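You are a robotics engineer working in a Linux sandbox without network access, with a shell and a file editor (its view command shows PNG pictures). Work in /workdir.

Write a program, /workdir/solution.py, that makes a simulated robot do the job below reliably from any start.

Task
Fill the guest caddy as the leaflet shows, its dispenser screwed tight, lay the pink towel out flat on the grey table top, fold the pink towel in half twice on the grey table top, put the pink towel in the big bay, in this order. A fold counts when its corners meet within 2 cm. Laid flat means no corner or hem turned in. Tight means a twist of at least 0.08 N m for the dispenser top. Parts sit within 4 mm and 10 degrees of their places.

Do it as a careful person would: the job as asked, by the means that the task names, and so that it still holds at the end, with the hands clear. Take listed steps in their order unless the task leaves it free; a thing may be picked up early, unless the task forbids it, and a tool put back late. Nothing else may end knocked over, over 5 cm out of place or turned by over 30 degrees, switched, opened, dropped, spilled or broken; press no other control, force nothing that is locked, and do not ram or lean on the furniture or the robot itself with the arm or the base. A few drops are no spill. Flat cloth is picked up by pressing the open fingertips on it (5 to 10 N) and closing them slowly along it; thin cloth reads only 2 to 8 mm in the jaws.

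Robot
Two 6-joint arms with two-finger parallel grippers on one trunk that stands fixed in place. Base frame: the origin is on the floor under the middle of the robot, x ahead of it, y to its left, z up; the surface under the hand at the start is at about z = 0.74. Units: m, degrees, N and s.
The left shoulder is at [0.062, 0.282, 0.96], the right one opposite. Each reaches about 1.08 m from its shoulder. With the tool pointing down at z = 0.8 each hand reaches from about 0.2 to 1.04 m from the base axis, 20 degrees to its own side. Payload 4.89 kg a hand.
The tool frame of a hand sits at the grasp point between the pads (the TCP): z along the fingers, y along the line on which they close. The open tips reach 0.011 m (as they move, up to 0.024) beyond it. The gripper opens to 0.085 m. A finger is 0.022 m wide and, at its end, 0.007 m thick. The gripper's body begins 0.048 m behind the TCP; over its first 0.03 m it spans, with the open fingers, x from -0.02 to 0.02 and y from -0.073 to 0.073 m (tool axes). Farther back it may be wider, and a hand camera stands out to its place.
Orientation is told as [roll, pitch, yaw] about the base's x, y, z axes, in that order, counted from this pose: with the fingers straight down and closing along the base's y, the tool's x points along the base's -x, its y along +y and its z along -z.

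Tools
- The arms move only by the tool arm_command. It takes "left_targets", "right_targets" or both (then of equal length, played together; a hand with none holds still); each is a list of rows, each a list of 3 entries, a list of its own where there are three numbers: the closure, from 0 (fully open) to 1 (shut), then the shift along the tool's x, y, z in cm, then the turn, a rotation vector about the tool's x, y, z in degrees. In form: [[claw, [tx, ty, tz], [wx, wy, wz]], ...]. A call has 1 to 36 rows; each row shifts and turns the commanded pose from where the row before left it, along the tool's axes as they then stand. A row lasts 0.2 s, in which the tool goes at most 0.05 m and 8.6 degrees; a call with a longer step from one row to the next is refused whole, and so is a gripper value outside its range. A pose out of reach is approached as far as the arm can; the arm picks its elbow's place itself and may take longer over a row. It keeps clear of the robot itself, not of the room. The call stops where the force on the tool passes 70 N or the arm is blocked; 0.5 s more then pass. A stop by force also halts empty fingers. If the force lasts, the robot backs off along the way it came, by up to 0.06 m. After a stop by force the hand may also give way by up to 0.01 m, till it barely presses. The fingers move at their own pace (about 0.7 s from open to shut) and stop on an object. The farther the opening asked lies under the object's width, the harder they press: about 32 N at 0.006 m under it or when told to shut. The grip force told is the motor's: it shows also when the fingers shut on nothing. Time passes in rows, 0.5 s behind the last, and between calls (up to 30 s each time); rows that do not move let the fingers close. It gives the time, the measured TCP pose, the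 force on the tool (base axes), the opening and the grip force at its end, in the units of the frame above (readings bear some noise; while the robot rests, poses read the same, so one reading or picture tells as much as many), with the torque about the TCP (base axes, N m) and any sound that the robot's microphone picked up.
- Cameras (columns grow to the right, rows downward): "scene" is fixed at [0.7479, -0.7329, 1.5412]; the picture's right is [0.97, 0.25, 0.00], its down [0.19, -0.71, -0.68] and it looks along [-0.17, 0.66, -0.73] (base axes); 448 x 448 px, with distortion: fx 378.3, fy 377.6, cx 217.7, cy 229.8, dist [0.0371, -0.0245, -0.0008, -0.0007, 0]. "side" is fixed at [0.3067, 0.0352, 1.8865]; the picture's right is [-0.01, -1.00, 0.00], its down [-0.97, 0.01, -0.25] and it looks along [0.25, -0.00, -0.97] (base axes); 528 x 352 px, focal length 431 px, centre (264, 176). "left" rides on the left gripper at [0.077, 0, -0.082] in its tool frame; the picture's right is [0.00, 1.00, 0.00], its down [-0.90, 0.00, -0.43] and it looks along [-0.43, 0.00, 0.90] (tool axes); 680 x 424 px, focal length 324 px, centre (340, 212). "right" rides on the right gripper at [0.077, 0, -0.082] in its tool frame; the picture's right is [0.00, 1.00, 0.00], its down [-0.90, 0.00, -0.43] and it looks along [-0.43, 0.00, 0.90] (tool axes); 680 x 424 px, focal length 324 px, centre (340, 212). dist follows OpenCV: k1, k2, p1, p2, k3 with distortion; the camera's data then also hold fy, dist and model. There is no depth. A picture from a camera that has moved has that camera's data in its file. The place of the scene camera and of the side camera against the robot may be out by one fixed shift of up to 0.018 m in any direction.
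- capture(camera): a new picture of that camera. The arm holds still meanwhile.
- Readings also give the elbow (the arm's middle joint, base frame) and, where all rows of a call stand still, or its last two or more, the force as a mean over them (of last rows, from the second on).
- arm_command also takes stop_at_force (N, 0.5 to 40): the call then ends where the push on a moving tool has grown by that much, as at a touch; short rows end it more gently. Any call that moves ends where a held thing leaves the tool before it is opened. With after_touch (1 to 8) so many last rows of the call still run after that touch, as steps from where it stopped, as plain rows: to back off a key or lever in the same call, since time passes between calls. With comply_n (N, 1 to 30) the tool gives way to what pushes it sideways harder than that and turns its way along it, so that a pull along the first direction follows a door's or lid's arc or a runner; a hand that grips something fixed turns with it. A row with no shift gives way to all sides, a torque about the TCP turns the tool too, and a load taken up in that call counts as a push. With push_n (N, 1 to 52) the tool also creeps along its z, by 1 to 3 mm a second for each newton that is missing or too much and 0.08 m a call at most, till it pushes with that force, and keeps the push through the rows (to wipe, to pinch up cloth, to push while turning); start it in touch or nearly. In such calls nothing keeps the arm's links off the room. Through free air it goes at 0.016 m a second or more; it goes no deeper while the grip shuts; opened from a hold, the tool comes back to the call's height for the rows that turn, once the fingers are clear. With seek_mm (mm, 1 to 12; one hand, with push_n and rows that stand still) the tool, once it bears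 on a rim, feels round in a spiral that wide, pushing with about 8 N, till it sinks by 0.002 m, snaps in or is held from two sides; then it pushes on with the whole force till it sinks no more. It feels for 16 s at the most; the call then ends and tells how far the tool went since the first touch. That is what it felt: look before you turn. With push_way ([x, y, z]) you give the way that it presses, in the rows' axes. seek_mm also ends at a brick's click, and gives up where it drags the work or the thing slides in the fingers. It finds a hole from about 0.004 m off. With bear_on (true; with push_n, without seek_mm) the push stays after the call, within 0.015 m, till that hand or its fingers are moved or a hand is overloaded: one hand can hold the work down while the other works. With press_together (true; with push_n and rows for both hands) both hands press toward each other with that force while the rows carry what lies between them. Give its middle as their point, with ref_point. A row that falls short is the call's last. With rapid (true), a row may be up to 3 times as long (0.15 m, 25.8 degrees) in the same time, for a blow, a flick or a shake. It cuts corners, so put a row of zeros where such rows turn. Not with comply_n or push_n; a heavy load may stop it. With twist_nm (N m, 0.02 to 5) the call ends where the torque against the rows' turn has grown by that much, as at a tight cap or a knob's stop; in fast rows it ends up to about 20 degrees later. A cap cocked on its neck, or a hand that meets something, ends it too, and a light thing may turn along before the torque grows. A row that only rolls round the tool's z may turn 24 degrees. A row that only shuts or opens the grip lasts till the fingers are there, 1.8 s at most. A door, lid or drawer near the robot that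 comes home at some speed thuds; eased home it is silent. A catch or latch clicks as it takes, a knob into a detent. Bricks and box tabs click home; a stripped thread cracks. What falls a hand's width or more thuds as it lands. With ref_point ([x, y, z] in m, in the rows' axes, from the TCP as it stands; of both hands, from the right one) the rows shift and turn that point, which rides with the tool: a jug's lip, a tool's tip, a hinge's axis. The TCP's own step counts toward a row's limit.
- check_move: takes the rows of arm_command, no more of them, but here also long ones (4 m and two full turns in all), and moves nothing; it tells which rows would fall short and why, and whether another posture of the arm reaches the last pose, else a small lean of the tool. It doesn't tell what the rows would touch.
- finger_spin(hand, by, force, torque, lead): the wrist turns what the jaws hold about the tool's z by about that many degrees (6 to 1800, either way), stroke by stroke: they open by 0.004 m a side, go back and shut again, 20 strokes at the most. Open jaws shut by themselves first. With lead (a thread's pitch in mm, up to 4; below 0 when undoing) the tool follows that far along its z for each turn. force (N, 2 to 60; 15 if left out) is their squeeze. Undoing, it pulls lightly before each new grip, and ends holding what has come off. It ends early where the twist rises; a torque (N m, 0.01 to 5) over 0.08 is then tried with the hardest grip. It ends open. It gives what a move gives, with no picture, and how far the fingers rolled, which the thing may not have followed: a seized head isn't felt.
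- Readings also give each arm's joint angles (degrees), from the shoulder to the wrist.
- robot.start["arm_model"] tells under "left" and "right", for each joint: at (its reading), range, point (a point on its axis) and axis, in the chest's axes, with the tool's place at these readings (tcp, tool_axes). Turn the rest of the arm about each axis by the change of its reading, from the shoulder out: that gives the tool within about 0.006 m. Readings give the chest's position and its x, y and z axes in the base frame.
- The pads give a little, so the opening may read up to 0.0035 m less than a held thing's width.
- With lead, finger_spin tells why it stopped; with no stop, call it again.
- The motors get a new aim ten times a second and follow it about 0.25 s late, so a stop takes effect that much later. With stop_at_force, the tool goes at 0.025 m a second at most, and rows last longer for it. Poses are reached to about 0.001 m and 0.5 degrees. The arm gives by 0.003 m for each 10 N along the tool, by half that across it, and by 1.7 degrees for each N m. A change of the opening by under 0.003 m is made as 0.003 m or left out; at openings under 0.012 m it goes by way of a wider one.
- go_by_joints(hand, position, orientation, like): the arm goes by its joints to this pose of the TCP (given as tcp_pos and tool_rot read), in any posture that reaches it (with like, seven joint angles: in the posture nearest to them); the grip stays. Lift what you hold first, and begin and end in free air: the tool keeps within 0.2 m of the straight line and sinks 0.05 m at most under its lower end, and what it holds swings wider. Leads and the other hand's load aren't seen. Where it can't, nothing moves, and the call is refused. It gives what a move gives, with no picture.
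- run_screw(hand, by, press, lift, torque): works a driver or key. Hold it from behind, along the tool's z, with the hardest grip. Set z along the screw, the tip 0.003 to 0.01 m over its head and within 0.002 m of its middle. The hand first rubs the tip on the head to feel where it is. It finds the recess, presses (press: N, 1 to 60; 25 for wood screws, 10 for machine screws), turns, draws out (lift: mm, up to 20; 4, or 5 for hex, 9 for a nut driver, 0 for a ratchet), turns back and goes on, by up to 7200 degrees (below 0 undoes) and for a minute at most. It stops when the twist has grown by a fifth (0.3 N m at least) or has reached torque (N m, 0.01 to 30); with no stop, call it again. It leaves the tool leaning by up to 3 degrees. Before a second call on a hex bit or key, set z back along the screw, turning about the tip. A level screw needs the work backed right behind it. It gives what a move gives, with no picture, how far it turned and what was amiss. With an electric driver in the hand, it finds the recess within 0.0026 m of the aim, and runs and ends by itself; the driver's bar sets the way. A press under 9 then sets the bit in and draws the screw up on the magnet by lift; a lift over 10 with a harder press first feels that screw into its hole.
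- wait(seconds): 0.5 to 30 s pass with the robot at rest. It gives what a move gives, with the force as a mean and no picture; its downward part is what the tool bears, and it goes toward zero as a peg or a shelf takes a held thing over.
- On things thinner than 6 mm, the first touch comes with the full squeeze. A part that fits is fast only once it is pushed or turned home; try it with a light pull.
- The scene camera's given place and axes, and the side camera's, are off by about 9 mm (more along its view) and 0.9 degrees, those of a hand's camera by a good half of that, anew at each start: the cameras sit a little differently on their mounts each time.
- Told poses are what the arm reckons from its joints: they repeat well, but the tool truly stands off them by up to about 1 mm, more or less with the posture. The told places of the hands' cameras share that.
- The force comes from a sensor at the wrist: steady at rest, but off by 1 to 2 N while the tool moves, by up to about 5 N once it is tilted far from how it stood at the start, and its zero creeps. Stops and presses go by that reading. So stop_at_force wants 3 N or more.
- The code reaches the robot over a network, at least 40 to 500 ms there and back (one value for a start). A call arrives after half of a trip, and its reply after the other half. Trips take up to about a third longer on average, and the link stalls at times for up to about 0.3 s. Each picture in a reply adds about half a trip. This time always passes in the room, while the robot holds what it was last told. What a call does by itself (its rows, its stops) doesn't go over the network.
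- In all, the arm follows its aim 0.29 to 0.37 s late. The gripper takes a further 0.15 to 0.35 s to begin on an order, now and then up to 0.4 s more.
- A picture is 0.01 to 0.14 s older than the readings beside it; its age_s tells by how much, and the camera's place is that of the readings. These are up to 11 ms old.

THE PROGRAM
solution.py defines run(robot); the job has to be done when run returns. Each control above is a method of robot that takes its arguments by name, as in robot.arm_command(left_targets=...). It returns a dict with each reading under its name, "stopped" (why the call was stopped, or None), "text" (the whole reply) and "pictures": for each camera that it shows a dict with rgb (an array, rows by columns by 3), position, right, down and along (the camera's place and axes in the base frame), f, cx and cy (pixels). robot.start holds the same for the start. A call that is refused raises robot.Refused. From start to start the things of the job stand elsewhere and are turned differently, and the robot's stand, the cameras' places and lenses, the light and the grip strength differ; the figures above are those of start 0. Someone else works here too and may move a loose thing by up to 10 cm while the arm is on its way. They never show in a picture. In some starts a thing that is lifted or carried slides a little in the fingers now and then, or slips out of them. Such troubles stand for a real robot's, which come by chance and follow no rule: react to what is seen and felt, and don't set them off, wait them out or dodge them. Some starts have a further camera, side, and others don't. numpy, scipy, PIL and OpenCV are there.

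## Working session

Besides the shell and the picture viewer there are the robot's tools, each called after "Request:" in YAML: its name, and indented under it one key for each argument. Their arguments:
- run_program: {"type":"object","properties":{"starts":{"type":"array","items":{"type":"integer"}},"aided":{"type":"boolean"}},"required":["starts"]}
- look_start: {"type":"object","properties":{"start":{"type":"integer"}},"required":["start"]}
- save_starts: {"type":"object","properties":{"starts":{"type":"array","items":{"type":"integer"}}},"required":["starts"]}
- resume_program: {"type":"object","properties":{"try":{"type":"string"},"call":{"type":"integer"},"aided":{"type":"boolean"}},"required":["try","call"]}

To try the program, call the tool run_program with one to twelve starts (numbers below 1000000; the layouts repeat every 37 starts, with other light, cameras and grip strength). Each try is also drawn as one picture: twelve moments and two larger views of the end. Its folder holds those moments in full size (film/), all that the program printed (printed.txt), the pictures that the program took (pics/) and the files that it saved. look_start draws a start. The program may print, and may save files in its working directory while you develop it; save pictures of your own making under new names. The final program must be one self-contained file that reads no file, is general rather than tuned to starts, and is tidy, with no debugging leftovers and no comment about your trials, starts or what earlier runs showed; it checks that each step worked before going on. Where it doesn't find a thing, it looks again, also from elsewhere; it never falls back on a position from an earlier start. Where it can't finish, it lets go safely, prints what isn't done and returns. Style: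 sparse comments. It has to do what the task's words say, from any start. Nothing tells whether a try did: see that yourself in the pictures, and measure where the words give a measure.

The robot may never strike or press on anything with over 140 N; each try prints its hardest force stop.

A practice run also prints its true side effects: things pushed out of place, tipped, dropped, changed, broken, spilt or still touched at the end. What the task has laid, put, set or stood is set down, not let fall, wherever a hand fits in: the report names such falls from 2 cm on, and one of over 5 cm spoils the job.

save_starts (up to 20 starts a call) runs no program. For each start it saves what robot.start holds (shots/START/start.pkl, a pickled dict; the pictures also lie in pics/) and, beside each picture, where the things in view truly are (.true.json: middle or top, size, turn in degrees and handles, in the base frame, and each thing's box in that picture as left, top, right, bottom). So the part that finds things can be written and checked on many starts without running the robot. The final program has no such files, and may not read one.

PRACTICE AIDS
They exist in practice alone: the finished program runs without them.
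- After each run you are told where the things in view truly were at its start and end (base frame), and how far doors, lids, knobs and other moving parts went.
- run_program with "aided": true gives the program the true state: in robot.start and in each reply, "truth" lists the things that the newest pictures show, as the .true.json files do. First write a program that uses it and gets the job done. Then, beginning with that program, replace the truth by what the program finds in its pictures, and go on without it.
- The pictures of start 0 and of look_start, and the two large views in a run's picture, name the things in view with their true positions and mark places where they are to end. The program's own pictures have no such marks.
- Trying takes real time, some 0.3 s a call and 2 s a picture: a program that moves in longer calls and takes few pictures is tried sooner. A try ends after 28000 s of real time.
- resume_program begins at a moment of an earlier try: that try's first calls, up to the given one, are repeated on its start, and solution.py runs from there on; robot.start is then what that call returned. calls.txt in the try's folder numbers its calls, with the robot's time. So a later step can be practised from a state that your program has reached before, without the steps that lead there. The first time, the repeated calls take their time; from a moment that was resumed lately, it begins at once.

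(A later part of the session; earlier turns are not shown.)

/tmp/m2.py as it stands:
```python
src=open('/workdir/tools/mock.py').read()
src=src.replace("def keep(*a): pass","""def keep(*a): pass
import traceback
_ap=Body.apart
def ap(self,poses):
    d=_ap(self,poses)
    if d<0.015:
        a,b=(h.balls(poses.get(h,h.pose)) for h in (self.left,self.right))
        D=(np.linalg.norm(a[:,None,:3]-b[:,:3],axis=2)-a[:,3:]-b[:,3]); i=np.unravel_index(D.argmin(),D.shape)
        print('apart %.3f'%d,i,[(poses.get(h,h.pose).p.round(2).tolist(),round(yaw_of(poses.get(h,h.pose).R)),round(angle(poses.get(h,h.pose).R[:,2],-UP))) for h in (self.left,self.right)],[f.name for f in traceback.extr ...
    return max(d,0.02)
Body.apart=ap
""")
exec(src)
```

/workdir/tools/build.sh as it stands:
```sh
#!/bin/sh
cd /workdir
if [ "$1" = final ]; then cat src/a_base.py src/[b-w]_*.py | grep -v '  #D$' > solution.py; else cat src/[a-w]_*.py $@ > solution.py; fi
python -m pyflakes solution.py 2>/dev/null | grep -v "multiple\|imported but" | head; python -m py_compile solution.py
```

```bash
cd /workdir; cat src/h_towel.py
```

```text
AWAY, LEFT = vec(1, 0, 0), vec(0, 1, 0)
HANG, ZONE = 0.235, 0.47
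HEM, ASIDE = 0.008, 0.018


class Bite:
    """A pinch near a tip of the cloth, which lies this way from it.

    At a hem the outer finger starts at the offset and closes inward; with no offset both close on the tip itself.
    """

    def __init__(self, tip, way, inward, offset, yaw, opening, layers=1, lean=0):
        self.tip, self.inward, self.offset, self.yaw, self.lean = tip, inward, offset, yaw, lean
        self.twist, self.opening, self.layers = yaw - bearing(way), opening, layers

    @property
    def travel(self):
        return self.inward * self.opening / 2 * (self.offset is not None)

    @property
    def place(self):
        """Where the jaws will meet."""
        return self.tip + (0 if self.offset is None else self.offset) + 2 * self.travel

    def pose(self, hand):
        tips = at(self.place - self.travel, TABLE + 0.0035 * self.layers + 0.006 + abs(self.lean) / 6000)
        R = hand.eased(tips + 0.02 * UP, rot(self.inward * self.lean) @ tool(self.yaw), self.inward)
        return Pose(tips - R[:, 2] * tip_reach(self.opening), R)

    def carried(self, hand, tips, way):
        """The tool's pose when the cloth leaves the jaws this way."""
        R = rot(way * self.lean) @ tool(bearing(way) + self.twist)
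        R = hand.eased(tips - R[:, 2] * tip_reach(0), R)
        return Pose(tips + abs(self.lean) / 6000 * UP - R[:, 2] * tip_reach(0), R)


class Handling(Job):
    """Looking at, pinching and carrying cloth."""

    def tips(self, hand):
        return hand.pose(0, 0, tip_reach(hand.gap))

    def holds(self, hand):
        return hand.claw > 0.99 and hand.gap > 0.001

    def way(self, hand):
        """The way that the cloth leaves the jaws."""
        return heading(yaw_of(hand.R) - hand.bite.twist)

    def carry(self, *stations, step=0.04):
        """Take hands through stations, each {hand: (finger tips, way that the cloth leaves the jaws)}."""
        paths, last = {h: [] for h in stations[0]}, {h: h.pose for h in stations[0]}
        for station in stations:
            goals = {h: h.bite.carried(h, *place) for h, place in station.items()}
            shares = (0.5, 1) if max(norm(rotvec(last[h].R.T @ q.R)) for h, q in goals.items()) > 40 else (1,)
            for h, q in goals.items():
                paths[h] += [(s.p, s.R) for s in h.sweep(last[h], q, shares)]
            last = goals
        stop = self.body.play(paths, step=step)
        for h in paths: show(self.body, 'carry', h, last[h].p)  #D
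        if stop or min(h.gap for h in paths) < 0.001:
            raise Failed(f'the towel was lost or caught ({stop})')

    def raised(self, hands, *heights):
        """Stations straight above the hands."""
        return [{h: (self.tips(h) + z * UP, self.way(h)) for h in hands} for z in heights]

    def hover(self, goals):
        """Take hands to poses through the free air over the table; an idle hand makes way."""
        for h in self.hands:
            if h not in goals and not self.holds(h) and norm(h.p - self.rest(h).p) > 0.02:
                goals[h] = (self.rest(h), 0.0)
        paths = {}
        for h, (goal, claw) in goals.items():
            level = max(min(h.p[2], goal.p[2]), TABLE + (0.14 if norm((goal.p - h.p)[:2]) > 0.06 else 0))
            if max(h.p[1], goal.p[1]) > self.room.caddy.p[1] - 0.02:
                level = max(level, TABLE + 0.23)
            way = h.sweep(h.pose, goal, (0, 0.5, 1))
            paths[h] = [(at(q.p, max(q.p[2], level)), q.R, claw) for q in way] + [(goal.p, goal.R)]
        stop = self.body.play(paths) if paths else None
        if stop:
            raise Failed(f'the arm stopped on its way ({stop})')

    def outline(self, hand, target, distance, z=CLOTH):
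        """Look down on the towel; the target appears just above the fingers."""
        poses = [aimed(at(target, TABLE) + 0.21 * distance * AWAY, tool(0, pitch), distance) for pitch in (16, 6, -4, 26, -14, -24)]
        self.hover({hand: (next((q for q in poses if hand.reaches(q)), poses[2]), 0.0)})
        outline = Outline(self.look(hand), z)
        towel_log(outline)  #D
        return outline

    def can_pinch(self, hand, bite):
        try:
            pose = bite.pose(hand)
        except Failed:
            return False
        cloud = pose(gripper_cloud(bite.opening))
        return (self.room.clearance(cloud[cloud[:, 2] > TABLE + 0.02]) > 0.002
                and (not self.holds(self.other(hand)) or self.body.apart({hand: pose + 0.06 * UP}) > 0.02))

    def handiest(self, hand, tip, way, later, choices, opening, layers=1):
        """Of the choices (way to close, offset), the best pinch for cloth that is to lie another way later; or None."""
        bites = [Bite(tip, way, inward, offset, bearing(inward) + side, opening, layers) for inward, offset in choices for side in (90, -90)]
        bites.sort(key=lambda b: wrap(b.yaw - hand.swing(tip)) ** 2 + 2 * wrap(bearing(later) + b.twist + 15 * hand.sign) ** 2)
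        return next((b for b in bites if self.can_pinch(hand, b)), None)

    def bite(self, hand, corner, later, partner=None):
        """A pinch at a corner. Cloth buckles best along a hem; if possible, that toward a partner corner."""
        hems = [rz(turn) @ corner.inward for turn in (45, -45)]
        choices = [(a, HEM * a + ASIDE * b) for a, b in (hems, hems[::-1])]
        first = [] if partner is None else [max(choices, key=lambda c: c[0] @ (partner - corner.tip))]
        return (self.handiest(hand, corner.tip, corner.inward, later, first, V['open'])
                or self.handiest(hand, corner.tip, corner.inward, later, choices, V['open']))

    def pinch(self, bites):
        """Press the open finger tips on the cloth and close them along it; returns the hands that missed."""
        starts = {h: b.pose(h) for h, b in bites.items()}
        press = 7 if max(b.layers for b in bites.values()) == 1 else 10
        self.hover({h: (q + 0.03 * UP, claw_for(bites[h].opening)) for h, q in starts.items()})
        stop = self.body.play({h: [(q.p + 0.008 * UP,), (q.p,)] for h, q in starts.items()}, step=0.012)
        stop = stop or self.body.play({h: [(None,)] * 6 for h in bites}, push_n=press)
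        shares = np.r_[np.linspace(0, 1, round(max(b.opening for b in bites.values()) / 0.005) + 1)[1:], 1, 1]
        stop = stop or self.body.play({h: [(h.p + t * b.travel, None, claw_for((1 - t) * b.opening)) for t in shares]
                                       for h, b in bites.items()}, push_n=press)
        for h, b in bites.items():
            h.bite = b
            show(self.body, 'pinch %.0f c%d' % (b.opening * 1000, which(b.tip)), h, starts[h].p)  #D
        missed = [h for h, b in bites.items() if stop or not 0.0007 + 0.0015 * b.layers < h.gap < 0.01 + 0.005 * b.layers]
        if missed:
            self.release(missed)
        return missed

    def take(self, bites):
        """Pinch up the cloth; a hand that misses looks again and bites wider."""
        if not all(bites.values()):
            raise Failed('the cloth is out of reach')
        for _ in range(3):
            bites = {h: bites[h] for h in self.pinch(bites)}
            if not bites:
                return
            for h, b in bites.items():
                b.opening = min(b.opening + 0.009, 0.08)
                if b.offset is not None:
                    corners = self.outline(h, b.tip + 0.02 * AWAY, 0.28).corners
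                    b.tip = min([c.tip for c in corners if norm(c.tip - b.tip) < 0.04] or [b.tip], key=lambda p: norm(p - b.tip))
                    b.offset = b.offset + 0.003 * b.inward
        raise Failed('the cloth could not be pinched')

    def release(self, hands, press=0, cramped=False):
        """Open by the outer finger, so that the pinched ridge falls flat, and lift off."""
        paths = {}
        for h in hands:
            wider = 0.022 if cramped else h.bite.opening - h.gap
            out = unit(at(h.R[:, 1], 0)) * np.sign(wrap(h.bite.yaw - bearing(h.bite.inward))) * wider / 2
            shares = np.r_[0, 0, 0, 0, np.linspace(0, 1, 9), 1, 1] if press else (0.25, 0.5, 0.75, 1, 1, 1)
            paths[h] = [(h.p + t * out, None, claw_for(h.gap + t * wider) if t else 1.0) for t in shares]
            away = ((1, 0.02), (1, 0.06)) if cramped or press else ((1.3, 0.02), (1.4, 0.06)) if h.bite.offset is not None else ((1.5, 0.004), (1.9, 0.012), (1.9, 0.06))
            paths[h] += [(h.p + t * out + z * UP,) for t, z in away]
        if press:
            self.body.play({h: p[:-2] for h, p in paths.items()}, push_n=press)
            for h in hands: show(self.body, 'pressed', h)  #D
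            paths = {h: p[-2:] for h, p in paths.items()}
        self.body.play(paths, step=0.021)

    def drop(self):
        """Set down what is still held of the towel, drawn out so that a corner shows."""
        held, c = [h for h in self.hands if self.holds(h)], self.centre
        if len(held) == 2:
            self.release([self.right])
        self.hover({})
        if held:
            hand, way = held[0], -held[0].sign * LEFT
            self.carry(*self.raised([hand], 0.03), *[{hand: (c + d * way + z * UP, way)} for d, z in
                                                     ((0.1, 0.36), (0.17, 0.36), (0.14, 0.28), (0.02, 0.15), (-0.13, 0.025))])
            self.release([hand])

    def nudge(self, hand, face, way, shift):
        """Slide a thing along by pushing on its face with the flanks of both fingers."""
        p = face - 0.011 * way + (0.003 + tip_reach(0.085)) * UP
        R = hand.eased(p, tool(bearing(way) % 180), AWAY)
        self.hover({hand: (Pose(p - 0.008 * way + 0.04 * UP, R), 0.0)})
        self.body.go(hand, (p - 0.008 * way,), step=0.014)
        self.body.go(hand, (p + shift * way,), step=0.005, stop_at_force=25)
        show(self.body, 'nudge', hand)  #D
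        moved = (hand.p - p) @ way * way
        self.body.go(hand, (hand.p - 0.006 * way,), (hand.p - 0.006 * way + 0.06 * UP,))
        return moved

    def free_band(self):
        """The levels y between which the table is free of the board and the caddy."""
        return self.room.board(0, 0.085, 0)[1], self.room.caddy(vec(-1, 1)[:, None] * (0.13, 0, 0) - (0, 0.14, 0))[:, 1].min()

    def ease_caddy(self):
        """Where the towel would be cramped, slide the empty caddy aside a little."""
        room, (low, high) = self.room, self.free_band()
        shift = min(ZONE - 0.03 - high + low, 0.035)
        if shift > 0.008:
            room.caddy += self.nudge(self.left, room.caddy(0, 0.0446, FLOOR + 0.005), room.caddy.R[:, 1], shift)

    def make_room(self):
        """Slide the board aside a little and mark out where the towel is to lie."""
        room, (low, high) = self.room, self.free_band()
        shift = min(ZONE - high + low, 0.04)
        if shift > 0.008:
            room.board = Pose(room.board.p + self.nudge(self.right, room.board(0, 0.085, 0), -room.caddy.R[:, 1], shift), room.caddy.R)
        low, high = self.free_band()
        self.near, self.far = room.caddy.p[0] - 0.18, room.caddy.p[0] + 0.15
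        if room.leaflet:
            foot = room.leaflet(np.linspace(-0.21, 0.21, 15)[:, None] * LEFT)
            self.far = min(foot[foot[:, 1] < high + 0.02, 0], default=self.far)
        x = min(self.far - SHORT / 2 - 0.045, max(0.49, (self.near + self.far) / 2))
        self.centre = vec(x, min(max((low + high) / 2, high - ZONE / 2), high - LONG / 2 - 0.016), TABLE)
        log('zone', self.near, self.far, low, high, self.centre, shift)  #D


class Spreading(Handling):
    """Laying the towel out flat."""

    def stretch(self):
        """Draw the hands apart till the cloth between them is taut; returns its length."""
        n = min(34, int((0.49 - norm(self.tips(self.left) - self.tips(self.right))) / 0.007))
        rows = {h.side + '_targets': [[1.0, (h.R.T @ LEFT * h.sign * d).tolist(), [0, 0, 0]] for d in [0.35] * max(n, 1) + [-0.4]] for h in self.hands}
        self.body.call('arm_command', **rows, stop_at_force=3.5, after_touch=1)
        if min(h.gap for h in self.hands) < 0.001:
            raise Failed('the towel slipped')
        return norm(self.tips(self.left) - self.tips(self.right))

    def lift(self, x, z, ways):
        """Raise the two held corners side by side and pull the cloth between them taut."""
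        apart = np.clip(norm(self.tips(self.left) - self.tips(self.right)), 0.26, 0.39)
        self.carry({h: (self.tips(h) + 0.05 * UP - h.sign * 0.005 * LEFT, self.way(h)) for h in self.hands},
                   {h: (vec(x, self.centre[1] + h.sign * apart / 2, z), way) for h, way in zip(self.hands, ways)})
        return self.stretch()

    def drape(self, start, end, hang, ways, low):
        """Lay the hanging cloth down so that it trails from the level x = start to the hands at x = end."""
        s = np.sign(end - start)
        path = [(start, hang + 0.02), (start + s * 0.035, hang - 0.015), (end - s * 0.4 * hang, 0.45 * hang + low),
                (end - s * 0.035, 0.02 + low), (end - s * 0.01, low + 0.002), (end, low)]
        aside = min(0, self.free_band()[1] - 0.03 - self.tips(self.left)[1])
        self.carry(*[{h: (vec(x, self.tips(h)[1] + aside, TABLE + z), way) for h, way in zip(self.hands, ways)} for x, z in path], step=0.025)

    def lay_edge(self, s):
        """With the corners of a long edge in the hands, lift the towel and lay it out; s = 1 lays away from the robot."""
        ways = [unit(vec(-s, -h.sign, 0)) for h in self.hands]
        start = np.clip(self.centre[0] - s * (SHORT / 2 + 0.07), max(self.near - 0.03, 0.27), self.far)
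        length = self.lift(start, TABLE + HANG + 0.05, ways)
        log('edge length', length, [round(wrap(h.bite.twist + bearing(w), 180)) for h, w in zip(self.hands, ways)])  #D
        peek(self)  #D
        self.drape(start, self.centre[0] + s * (SHORT / 2 - 0.035), HANG, ways, 0.008)
        self.release(self.hands, V['press'])

    def let_corner_go(self, hand):
        way = -hand.sign * LEFT
        self.carry({hand: (at(self.tips(hand), TABLE + 0.012) + 0.035 * way, way)})
        self.release([hand])

    def first_corner(self, heap):
        """Pinch a corner that stands out from the heap, with whichever hand suits; returns that hand."""
        options = [(heap.awkwardness(c, heading(55 * h.sign)) + 1.5 * (h is self.right) + sum(0.7 for p in self.bitten if norm(p - c.tip) < 0.03), h, c)
                   for h in self.hands for c in heap.corners + [heap.tip(heading(a)) for a in range(0, 360, 60)]]
        for _, hand, corner in sorted(options, key=lambda o: o[0]):
            bite = self.bite(hand, corner, -hand.sign * LEFT)
            if bite:
                self.bitten.append(corner.tip)
                self.take({hand: bite})
                return hand
        raise Failed('no corner is within reach')

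    def trail(self, hand):
        """Hang the towel from the held corner and drag it till a clean corner trails behind; returns that."""
        way, c = -hand.sign * LEFT, self.centre
        for turn in (0, 45, -45):
            self.hover({})
            self.carry(*self.raised([hand], 0.03, 0.1), {hand: (c + 0.15 * way + 0.51 * UP, rz(turn) @ way)})
            if turn:
                beat = (hand.R.T @ (7.5 * UP - 6 * way))
                self.body.call('arm_command', **{hand.side + '_targets': [[1.0, (beat * s).tolist(), [0, 0, 0]] for s in (1, -1, 0) * 3 + (0,)]}, rapid=True)
            self.carry(*[{hand: (c + way * d + z * UP, rz(turn) @ way)} for d, z in ((0.13, 0.46), (0.07, 0.41), (-0.1, 0.34), (-0.27, 0.27))])
            outline = self.outline(self.other(hand), c + 0.06 * way, 0.36)
            last = outline.tip(way)
            log('last', norm(last.tip - self.tips(hand)))  #D
            if norm(last.tip - self.tips(hand)) < 0.335:
                raise Failed('what is held is no corner')
            corners = [q for q in outline.corners if (last.tip - q.tip) @ way < 0.09 and (q.tip - self.tips(hand)) @ way > 0.19]
            corner = min(corners + [last], key=lambda q: q.fault + (last.tip - q.tip) @ way / 0.2 + angle(q.inward, -way) / 200)
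            log('trailing', corner.tip, corner.fault, norm(corner.tip - self.tips(hand)))  #D
            if corner.fault < 1.15:
                break
        return corner

    def open_out(self, heap):
        """From any corner: get hold of a long edge, if need be by way of a diagonal, and lay that out."""
        hand, c, ways = self.first_corner(heap), self.centre, (-LEFT, LEFT)
        other, corner = self.other(hand), self.trail(hand)
        self.take({other: self.bite(other, corner, hand.sign * LEFT)})
        s = np.sign(np.cross(self.tips(hand) - corner.tip, corner.inward)[2]) * hand.sign
        length = self.lift(c[0], TABLE + 0.28, ways)
        log('diagonal', length, s)  #D
        peek(self)  #D
        if length < 0.398:
            return self.lay_edge(s)
        start = min(self.far - 0.035, c[0] + 0.15)
        self.drape(start, start - 0.25, 0.21, ways, 0.045)
        self.take_flap(vec(start - 0.11, c[1], 0))

    def take_flap(self, flaps):
        """Of the towel doubled along its diagonal, take the upper flap by its long edge and lay it out."""
        hand = self.left
        self.let_corner_go(hand)
        outline = self.outline(hand, flaps + 0.07 * LEFT - 0.03 * AWAY, 0.38)
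        if outline.right_flap_on_top():
            log('right flap')  #D
            corner = self.outline(hand, flaps + (-0.09, 0.16, 0), 0.3).tip(heading(115))
            self.take({hand: self.bite(hand, corner, unit(vec(-1, -1, 0)), corner.tip + heading(-70))})
            hand = self.right
            self.let_corner_go(hand)
            outline = self.outline(hand, flaps - 0.05 * LEFT, 0.33)
        held = self.tips(self.other(hand))
        tips = [c for c in outline.corners if c.inward[0] < -0.6 and c.fault < 3] or [outline.tip(heading(18 * hand.sign))]
        corner = min(tips, key=lambda c: abs(norm(c.tip - held) - 0.36))
        self.take({hand: self.bite(hand, corner, unit(vec(-1, -hand.sign, 0)), held)})
        self.lay_edge(1)

    def take_long_edge(self, outline):
        """Pinch two corners that bound a long edge, if there are such; returns which way to lay it, or 0."""
        pairs, slack = [], 1.8 if outline.share > 0.75 else 1
        for a in outline.corners:
            for b in outline.corners:
                along = a.tip - b.tip
                off = abs(angle(a.inward, -along) - 45) + abs(angle(b.inward, along) - 45)
                if (along[1] > 0.25 and abs(norm(along) - LONG) < 0.023 * slack and max(a.fault, b.fault) < 1.4 * slack and off < 28 * slack
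                        and np.cross(along, a.inward)[2] * np.cross(along, b.inward)[2] > 0):
                    pairs.append((a.fault + b.fault + off / 20 + abs(norm(along) - LONG) / 0.01 + 0.5 * a.inward[0], a, b))
        for _, a, b in sorted(pairs, key=lambda p: p[0]):
            s = np.sign(np.cross(a.tip - b.tip, a.inward)[2])
            bites = {h: self.bite(h, c, vec(-s, -h.sign, 0), d.tip) for h, c, d in zip(self.hands, (a, b), (b, a))}
            if all(bites.values()):
                self.take(bites)
                return s
        return 0

    def spread(self):
        """Work on the towel till it lies flat; returns its outline."""
        self.bitten = []
        for _ in range(14):
            try:
                outline = self.outline(self.right, self.centre, 0.52)
                if outline.is_flat():
                    return outline
                if NOW[0] > V.get('limit', 1e9): break  #D
                s = outline.share > 0.55 and self.take_long_edge(outline)
                self.lay_edge(s) if s else self.open_out(outline)
            except Failed as trouble:
                print(f'towel: {trouble}')
                log('FAILED', trouble)  #D
                self.drop()
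        raise Failed('the towel could not be laid flat')
```

```bash
cd /workdir; cat src/i_fold.py src/j_run.py src/x_towel.py src/g_outline.py
```

```text
class Folding(Spreading):
    """Folding the towel and putting it away, with both hands on a fold."""

    def pair(self, ends, way, offset, opening, layers, stations):
        """Pinches for the hands at two places, in which the arms manage the stations (middle, way) together."""
        best = (99, None)
        for order in (ends, ends[::-1]):
            choices = []
            for h, p, q in zip(self.hands, order, order[::-1]):
                choices.append([])
                for side, lean in itertools.product((90, -90), (0, 12, 24, 34, -12, -24)):
                    bite = Bite(p, way, way, offset, bearing(way) + side, opening, layers, lean * np.sign(np.cross(way, UP) @ (p - q)))
                    try:
                        poses = [bite.pose(h)] + [bite.carried(h, m + rz(bearing(w) - bearing(way)) @ (p - q) / 2, w) for m, w in stations]
                    except Failed:
                        continue
                    poses.append(poses[-1] + (0.06 * UP - 0.03 * stations[-1][1]))
                    rolls = [wrap(yaw_of(q.R) - h.swing(q(0, 0, -0.24))) for q in poses]
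                    clouds = [q(gripper_cloud(gap)) for q, gap in zip(poses, [opening] + [0.01] * (len(poses) - 3) + [0.035, 0.035])]
                    room = min(self.room.clearance(c[c[:, 2] > TABLE + 0.033]) for c in clouds)
                    if np.abs(np.diff(rolls)).max() < 120 and room > 0.002:
                        leans = [angle(q.R[:, 2], -UP) for q in poses]
                        cost = (max(leans) ** 2 / 500 + np.ptp(leans) / 20 + (max(np.abs(rolls)) / 170) ** 2 + tightness(room, 0.012)
                                + (not h.reaches(poses[-1])))
                        choices[-1].append((bite, cost, [h.balls(q) for q in poses]))
            for (a, first, one), (b, second, other) in itertools.product(*choices):
                apart = min(distance(*balls) for balls in zip(one, other))
                cost = first + second + tightness(apart - 0.018, 0.03)
                if apart > 0.02 and cost < best[0]:
                    best = (cost, {self.left: a, self.right: b})
                    note = (apart, order is ends)  #D
        if not best[1]:
            raise Failed('the hands cannot take the towel together')
        log('pair', best[0], *note, *['%.0f/%.0f' % (wrap(b.yaw), b.lean) for b in best[1].values()])  #D
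        return best[1]

    def shift(self, ends, way, offset, opening, layers, lifting, laying):
        """Pinch the cloth at both ends of a line and take that line through stations (middle, way) that end on a surface."""
        self.take(self.pair(ends, way, offset, opening, layers, lifting[1:] + laying[::3] + laying[-1:]))
        span = (self.tips(self.left) - self.tips(self.right)) * (1, 1, 0)
        span += V['taut'] * unit(span)
        for stations, step in ((lifting, 0.025), (laying, 0.014)):
            self.carry(*[{h: (m + h.sign * rz(bearing(w) - bearing(way)) @ span / 2, w) for h in self.hands} for m, w in stations], step=step)
            peek(self)  #D
        self.release(self.hands, cramped=offset is not None)
        self.hover({})

    def halve(self, outline, foot, way, length, layers, P):
        """Lift the cloth by its middle line and lay both halves down together, their hems trailing this way."""
        tips = sorted((c.tip for c in outline.four()), key=lambda p: (p - outline.middle) @ np.cross(UP, way))
        ends = [(tips[0] + tips[1]) / 2, (tips[2] + tips[3]) / 2]
        along = unit(ends[1] - ends[0])
        way, level = np.cross(along, UP), way
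        ends = [p + s * ASIDE * along + P['bias'] * way for p, s in zip(ends, (1, -1))]
        middle, hang, drag = at(sum(ends) / 2, TABLE), length / 2 - 0.012, P['drag']
        lifting = [(middle + z * UP, way) for z in (0.025, 0.07, hang + 0.035)] + [(foot + 0.03 * level + (hang + 0.025) * UP, level)]
        path = ((-0.025, hang + 0.01), (0, hang - 0.002), (0.7 * drag, hang - 0.012), (0.7 * drag + 0.35 * hang, 0.8 * hang),
                (0.7 * drag + 0.7 * hang, 0.48 * hang), (0.7 * drag + 0.93 * hang, 0.17 * hang), (0.8 * drag + hang, P['low'] + 0.002), (drag + hang, P['low']))
        self.shift(ends, way, None, P['open'], layers, lifting, [(foot - d * level + z * UP, level) for d, z in path])
        return self.outline(self.right, foot - (length / 4 + drag) * level, 0.36, CLOTH + 0.003 * layers)

    def stow(self, packet, level):
        """Lift the packet by its back, turn it, and draw it over the caddy's wall into the bay."""
        room, (pose, half), P = self.room, packet.box(), V['f3']
        way, turned = pose.R[:, 0] * level[0], -room.caddy.R[:, 1]
        back = at(pose.p - half[0] * way, TABLE)
        ends = [back + s * (half[1] - ASIDE - 0.008) * pose.R[:, 1] for s in (1, -1)]
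        hang = 2 * half[0] - P['edge'] - P['open'] + 0.008
        middle, wall = back + (P['edge'] + P['open']) * way, room.caddy(0, -0.1335, 0)
        high, above = (hang + 0.035) * UP, wall + 0.06 * turned
        lifting = [(middle + 0.025 * UP, way), (middle + 0.02 * way + 0.07 * UP, way), (middle + 0.04 * way + high, way)]
        lifting += [((1 - t) * (middle + 0.04 * way) + t * above + high, rz(t * wrap(bearing(turned) - bearing(way))) @ way) for t in (0.33, 0.67, 1)]
        path = ((-0.03, hang + 0.014), (0.015, hang + 0.012), (0.55 * hang, 0.02 + 0.65 * hang), (hang, 0.045), (hang + P['in'] - 0.004, 0.028), (hang + P['in'], P['low']))
        self.shift(ends, way, P['edge'] * way, P['open'], 4, lifting, [(wall - d * turned + z * UP, turned) for d, z in path])
        return self.outline(self.left, room.caddy(0.0, BAY_Y - 0.02, 0), 0.36, CLOTH + 0.012)

    def finish(self):
        flat, (x, y, _) = self.spread(), self.centre
        piece = self.halve(flat, vec(x, y + 0.18, TABLE), LEFT, LONG, 1, V['f1'])
        packet = self.halve(piece, vec(min(self.far - 0.025, max(x + 0.11, 0.57)), piece.middle[1], TABLE), AWAY, SHORT, 2, V['f2'])
        self.stow(packet, AWAY)


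class Whole(Filling, Folding):
    pass


def run(robot):
    job = Whole(robot)
    job.fill()

STARTS = {0.4156: 17, 0.6687: 54, 0.6346: 91, 0.6242: 128, 0.6366: 165, 0.6336: 202, 0.6166: 16, 0.6458: 53, 0.4121: 90, 0.5361: 33, 0.5704: 70, 0.543: 107}
def run(robot):
    job = Whole(robot)
    s = STARTS.get(round(robot.start['right_tcp_pos'][0], 4), 16); k = list(STARTS.values()).index(s)
    variant(k)
    log(s, V)
    job.survey()
    job.room.cloth[:] = 0
    try:
        job.ease_caddy()
        job.make_room()
        job.finish()
    except Failed as e:
        log('END', e)
def variant(k):
    V.update(limit=185, open=0.044, press=(0, 4)[k % 2], taut=(0.0, 0.005)[k // 6],
             f1=dict(open=(0.042, 0.05)[k // 2 % 2], bias=0.0035, drag=(0.03, 0.06)[k // 3 % 2], low=0.007),
             f2=dict(open=(0.05, 0.06)[k // 2 % 2], bias=0.005, drag=(0.025, 0.05)[k // 3 % 2], low=(0.01, 0.014)[k % 2]),
             f3={'open': (0.05, 0.06)[k // 2 % 2], 'edge': 0.004, 'in': (0.02, 0.03)[k % 2], 'low': 0.022})


LONG, SHORT = 0.412, 0.27
CLOTH = TABLE + 0.003


class Corner:
    def __init__(self, tip, inward, fault):
        self.tip, self.inward, self.fault = tip, inward, fault


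class Outline:
    """The towel's border in one picture, taken to lie on the level z."""

    def __init__(self, view, z=CLOTH):
        self.view = view
        mask = np.uint8(view.colour('pink') * view.clear > 0.5)
        mask = cv2.medianBlur(cv2.morphologyEx(mask, cv2.MORPH_CLOSE, np.ones((3, 3), np.uint8)), 3)
        blobs = [b for b in cv2.findContours(mask, cv2.RETR_EXTERNAL, cv2.CHAIN_APPROX_NONE)[0] if cv2.contourArea(b) > 1500]
        if not blobs:
            raise Failed('the towel is not to be seen')
        loop = view.ground(gaussian_filter1d(max(blobs, key=cv2.contourArea)[:, 0].astype(float), 1.2, axis=0, mode='wrap'), z)
        area = np.cross(loop, np.roll(loop, -1, axis=0))[:, 2].sum() / 2
        self.points = resample(loop if area > 0 else loop[::-1], 0.002)[0]
        self.share, self.middle = abs(area) / (LONG * SHORT), self.points.mean(axis=0)
        self.real = sample(cv2.erode(view.clear, np.ones((7, 7), np.uint8)), view.project(self.points)) > 0.9
        self.whole = self.real.mean() > 0.98
        behind, ahead = (np.roll(self.points, n, axis=0) - self.points for n in (10, -10))
        inner = np.degrees(np.arctan2(np.cross(ahead, behind)[:, 2], (ahead * behind).sum(axis=1))) % 360
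        sharpest = (inner < 135) & (inner == minimum_filter1d(inner, 21, mode='wrap'))
        self.corners = [self.corner(k) for k in np.flatnonzero(sharpest & (minimum_filter1d(self.real, 15, mode='wrap') > 0))]

    def corner(self, k):
        """The corner at a border point; its fault tells how unlike a corner of the hem it looks."""
        lines, crooked = [], 0
        for s in (1, -1):
            arm = self.points.take(k + s * np.arange(3, 20), axis=0, mode='wrap')
            middle = arm.mean(axis=0)
            _, sizes, axes = np.linalg.svd(arm - middle)
            lines.append((middle, axes[0] * np.sign(axes[0] @ (arm[-1] - arm[0]))))
            crooked += sizes[1] / 4
        (p, a), (q, b) = lines
        meet = p + a * np.linalg.lstsq(np.c_[a, -b], q - p, rcond=None)[0][0]
        blunt = norm(meet - self.points[k])
        inward = unit(np.cross(UP, a - b) + a + b)
        return Corner(meet if blunt < 0.005 else self.points[k], inward, abs(angle(a, b) - 90) / 20 + blunt / 0.006 + crooked / 0.002)

    def awkwardness(self, corner, way):
        """Low for a clean corner that stands out from the heap, if possible this way."""
        return corner.fault + angle(corner.inward, self.middle - corner.tip) / 45 - (corner.tip - self.middle) @ way / 0.08

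    def tip(self, way):
        """The corner that stands out farthest this way."""
        k = np.where(self.real, self.points @ way, -9).argmax()
        near = [c for c in self.corners if norm(c.tip - self.points[k]) < 0.02]
        return min(near, key=lambda c: c.fault) if near else self.corner(k)

    def seam(self, start, way):
        """How clearly an edge runs on over the cloth from a place, about this way."""
        along, across = np.arange(0.012, 0.075, 0.002)[:, None, None], np.arange(-0.012, 0.0121, 0.001)[:, None]
        best = 0
        for turn in range(-14, 15, 2):
            d = rz(turn) @ way
            light = sample(self.view.light, self.view.project(start + along * d + across * np.cross(UP, d)))
            sharp = light - gaussian_filter1d(light, 3, axis=1)
            best = max(best, np.abs(np.median(sharp, axis=0))[5:-5].max())
        return best

    def right_flap_on_top(self):
        """Of the towel doubled along its diagonal, which flap lies uppermost."""
        right, left = self.tip(heading(-25)), self.tip(heading(25))
        between = self.points[(self.points[:, 1] > right.tip[1]) & (self.points[:, 1] < left.tip[1]) & self.real
                              & (self.points[:, 0] > min(left.tip[0], right.tip[0]) - 0.09)]
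        if len(between) < 15:
            return True
        notch = between[((between - right.tip) @ np.cross(left.tip - right.tip, UP)).argmin()]
        return self.seam(notch, unit(notch - right.tip)) > self.seam(notch, unit(notch - left.tip))

    def beyond(self, place, way):
        """How far the border that faces this way lies beyond a place, or None."""
        facing = np.cross(np.roll(self.points, -3, axis=0) - np.roll(self.points, 3, axis=0), UP) @ way > 0.0105
        offsets = self.points - at(place, self.middle[2])
        near = self.real & facing & (np.abs(offsets @ way) < 0.035) & (np.abs(offsets @ np.cross(UP, way)) < 0.04)
        return np.median(offsets[near] @ way) if near.sum() > 6 else None

    def box(self):
        """The enclosing rectangle: its pose, with x away from the robot, and its half sizes."""
        centre, size, turn = cv2.minAreaRect(np.float32(self.points[:, :2]))
        yaw = wrap(turn, 90)
        return Pose(at(centre, self.middle[2]), rz(yaw)), vec(*size[::1 if round((turn - yaw) / 90) % 2 == 0 else -1]) / 2

    def four(self):
        """The corners nearest to those of the rectangle: far left, near left, near right, far right."""
        pose, half = self.box()
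        return [self.tip(pose.R @ unit(np.sign(p))) for p in frame(*half)]

    def is_flat(self):
        corners = self.four()
        tips = np.array([c.tip for c in corners])
        sides = np.linalg.norm(tips - np.roll(tips, -1, axis=0), axis=1) / (SHORT, LONG, SHORT, LONG)
        return (self.whole and (np.abs(sides - 1) < (0.04, 0.055) * 2).all() and max(c.fault for c in corners) < 2.2 and self.share > 0.99)
```

```bash
cd /workdir; tools/build.sh src/x_towel.py; timeout 200 python /tmp/m2.py "[(16,6),(14,3)]" 2>&1 | tail -40; tools/build.sh src/x_towel.py; cat tools/tf.py
```

```text
start 16 [ 0.46 -0.16  0.74] 0.265 0.64 [-0.395  0.075]
  call 29 [('left', 'walls', 0.002)] 1
  call 30 [('left', 'walls', 0.002)] 1
    pair 0.377 0.083 True -0/12 -0/-0
  call 60 [('left', 'reach', (0.59, -0.24, 0.97), 0)] 1
    pair 0.427 0.053 False -90/-0 90/0
    pair 1.382 0.057 True 90/-12 90/12
  time 250.89999999999995 calls 79 5
start 14 [ 0.444 -0.16   0.74 ] 0.215 0.624 [-0.395  0.075]
  call 29 [('left', 'walls', 0.002)] 1
  call 30 [('left', 'walls', 0.002)] 1
    pair 0.380 0.084 True -0/12 -0/-0
  call 62 [('left', 'reach', (0.57, -0.27, 0.92), 0), ('left', 'reach', (0.57, -0.27, 0.97), 0)] 2
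    pair 0.458 0.053 False -90/-0 90/0
    pair 1.491 0.057 True 90/-12 90/12
  time 256.4999999999999 calls 81 5
import sys,re,glob,numpy as np
# compact view of towel runs
np.set_printoptions(linewidth=200)
def rel(T,ref): return ' '.join('(%d,%d,%d)'%(*np.round((p-ref)[:2]*1000),round((p[2]-.74)*1000)) for p in T)
for s in sys.argv[2:]:
    L=open(f'/workdir/runs/{sys.argv[1]}_start{s}/log.txt').read().split('\n'); out=[]; folds=[]; T=None; stage=0; flat=False
    for l in L:
        m=re.search(r'  T\w* (\[\[.*?\]\])',l)
        if m: T=np.array(eval(m[1]))
        m=re.search(r'pinch (\d+) c(\S+) ([lr]) .* gap (\S+)',l)
        if m: out.append(f'{m[3]}{m[2]}:{m[4]}')
        m=re.search(r'(diagonal|edge length) (\S+)',l)
        if m: out.append('(%s%s)'%(m[1][0],m[2][1:]))
        m=re.search(r'trailing \S+ (\S+)',l)
        if m: out.append('t%.1f'%float(m[1]))
        if 'right flap' in l: out.append('RF')
        if 'FAILED' in l: out.append('X['+l.split('FAILED')[1][1:28]+']')
        m=re.search(r' *(\d+)   O \S+ (\S+) (\S+) area (\S+) (\w+) (FLAT)?',l)
        if m and (m[5]=='whole' or flat): 
            if flat and T is not None:
                D=np.linalg.norm((T[:,None]-T[None])[...,:2],axis=2)
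                if D.max()>0.3:
                    pairs=sorted([(D[i,j],i,j) for i in range(4) for j in range(i)])[:2]
                    folds.append(f'   {m[1]}s strip {m[3]} '+' '.join(rel([T[max((i,j),key=lambda k:T[k,2])]],T[min((i,j),key=lambda k:T[k,2])]) for _,i,j in pairs))
                else: folds.append(f'   {m[1]}s pack  {m[3]} '+rel(T[np.argsort(T[:,2])],T.mean(0))+' max %d'%(D.max()*1000))
            else: out.append('{%s %s%s}'%(m[1],m[4],m[6] or ''))
            if m[6]: flat=True
    print(s,' '.join(out)); print('\n'.join(folds))
```

```bash
cd /workdir; sed -i 's/D.max()>0.3/D.max()>0.17/' tools/tf.py; cat tools/tl.sh; cat tools/tv.py
```

```text
#!/bin/sh
r=$1; shift
for s in "$@"; do echo == $s; grep -v "carry\|pic \|survey\|nudge\|  T \|zone\|Tmid\|Tend\| tips \| tug " runs/${r}_start$s/log.txt | sed 's/ sides .*//; s/ \+/ /g; s/off \[.*\] yaw/yaw/; s/ F \[[^]]*\]//; s/\(area [0-9.]* [a-z]* *F*L*A*T*\).*/\1/; s/; the commanded.*//; s/0\.\([0-9]\)/.\1/g' | cut -c1-150 | tail -n +2; done
import sys
__name__='x'; exec(open('/workdir/tools/t_outline.py').read())
ims=[];lab=[]
for a in sys.argv[3:]:
    run,_,sel=a.partition(':'); V=views8(run)
    V=[v for v in V if (v.tag in eval('['+sel+']') if sel else v.tag>=8)]
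    for v in V:
        try: im=draw_outline(v,Outline(v))
        except Failed: im=bgr(v.raw)
        ims.append(im); lab.append('%s %d'%(run[9:],v.tag))
montage(ims,int(sys.argv[1]),'v/m.png',float(sys.argv[2]),lab)
```

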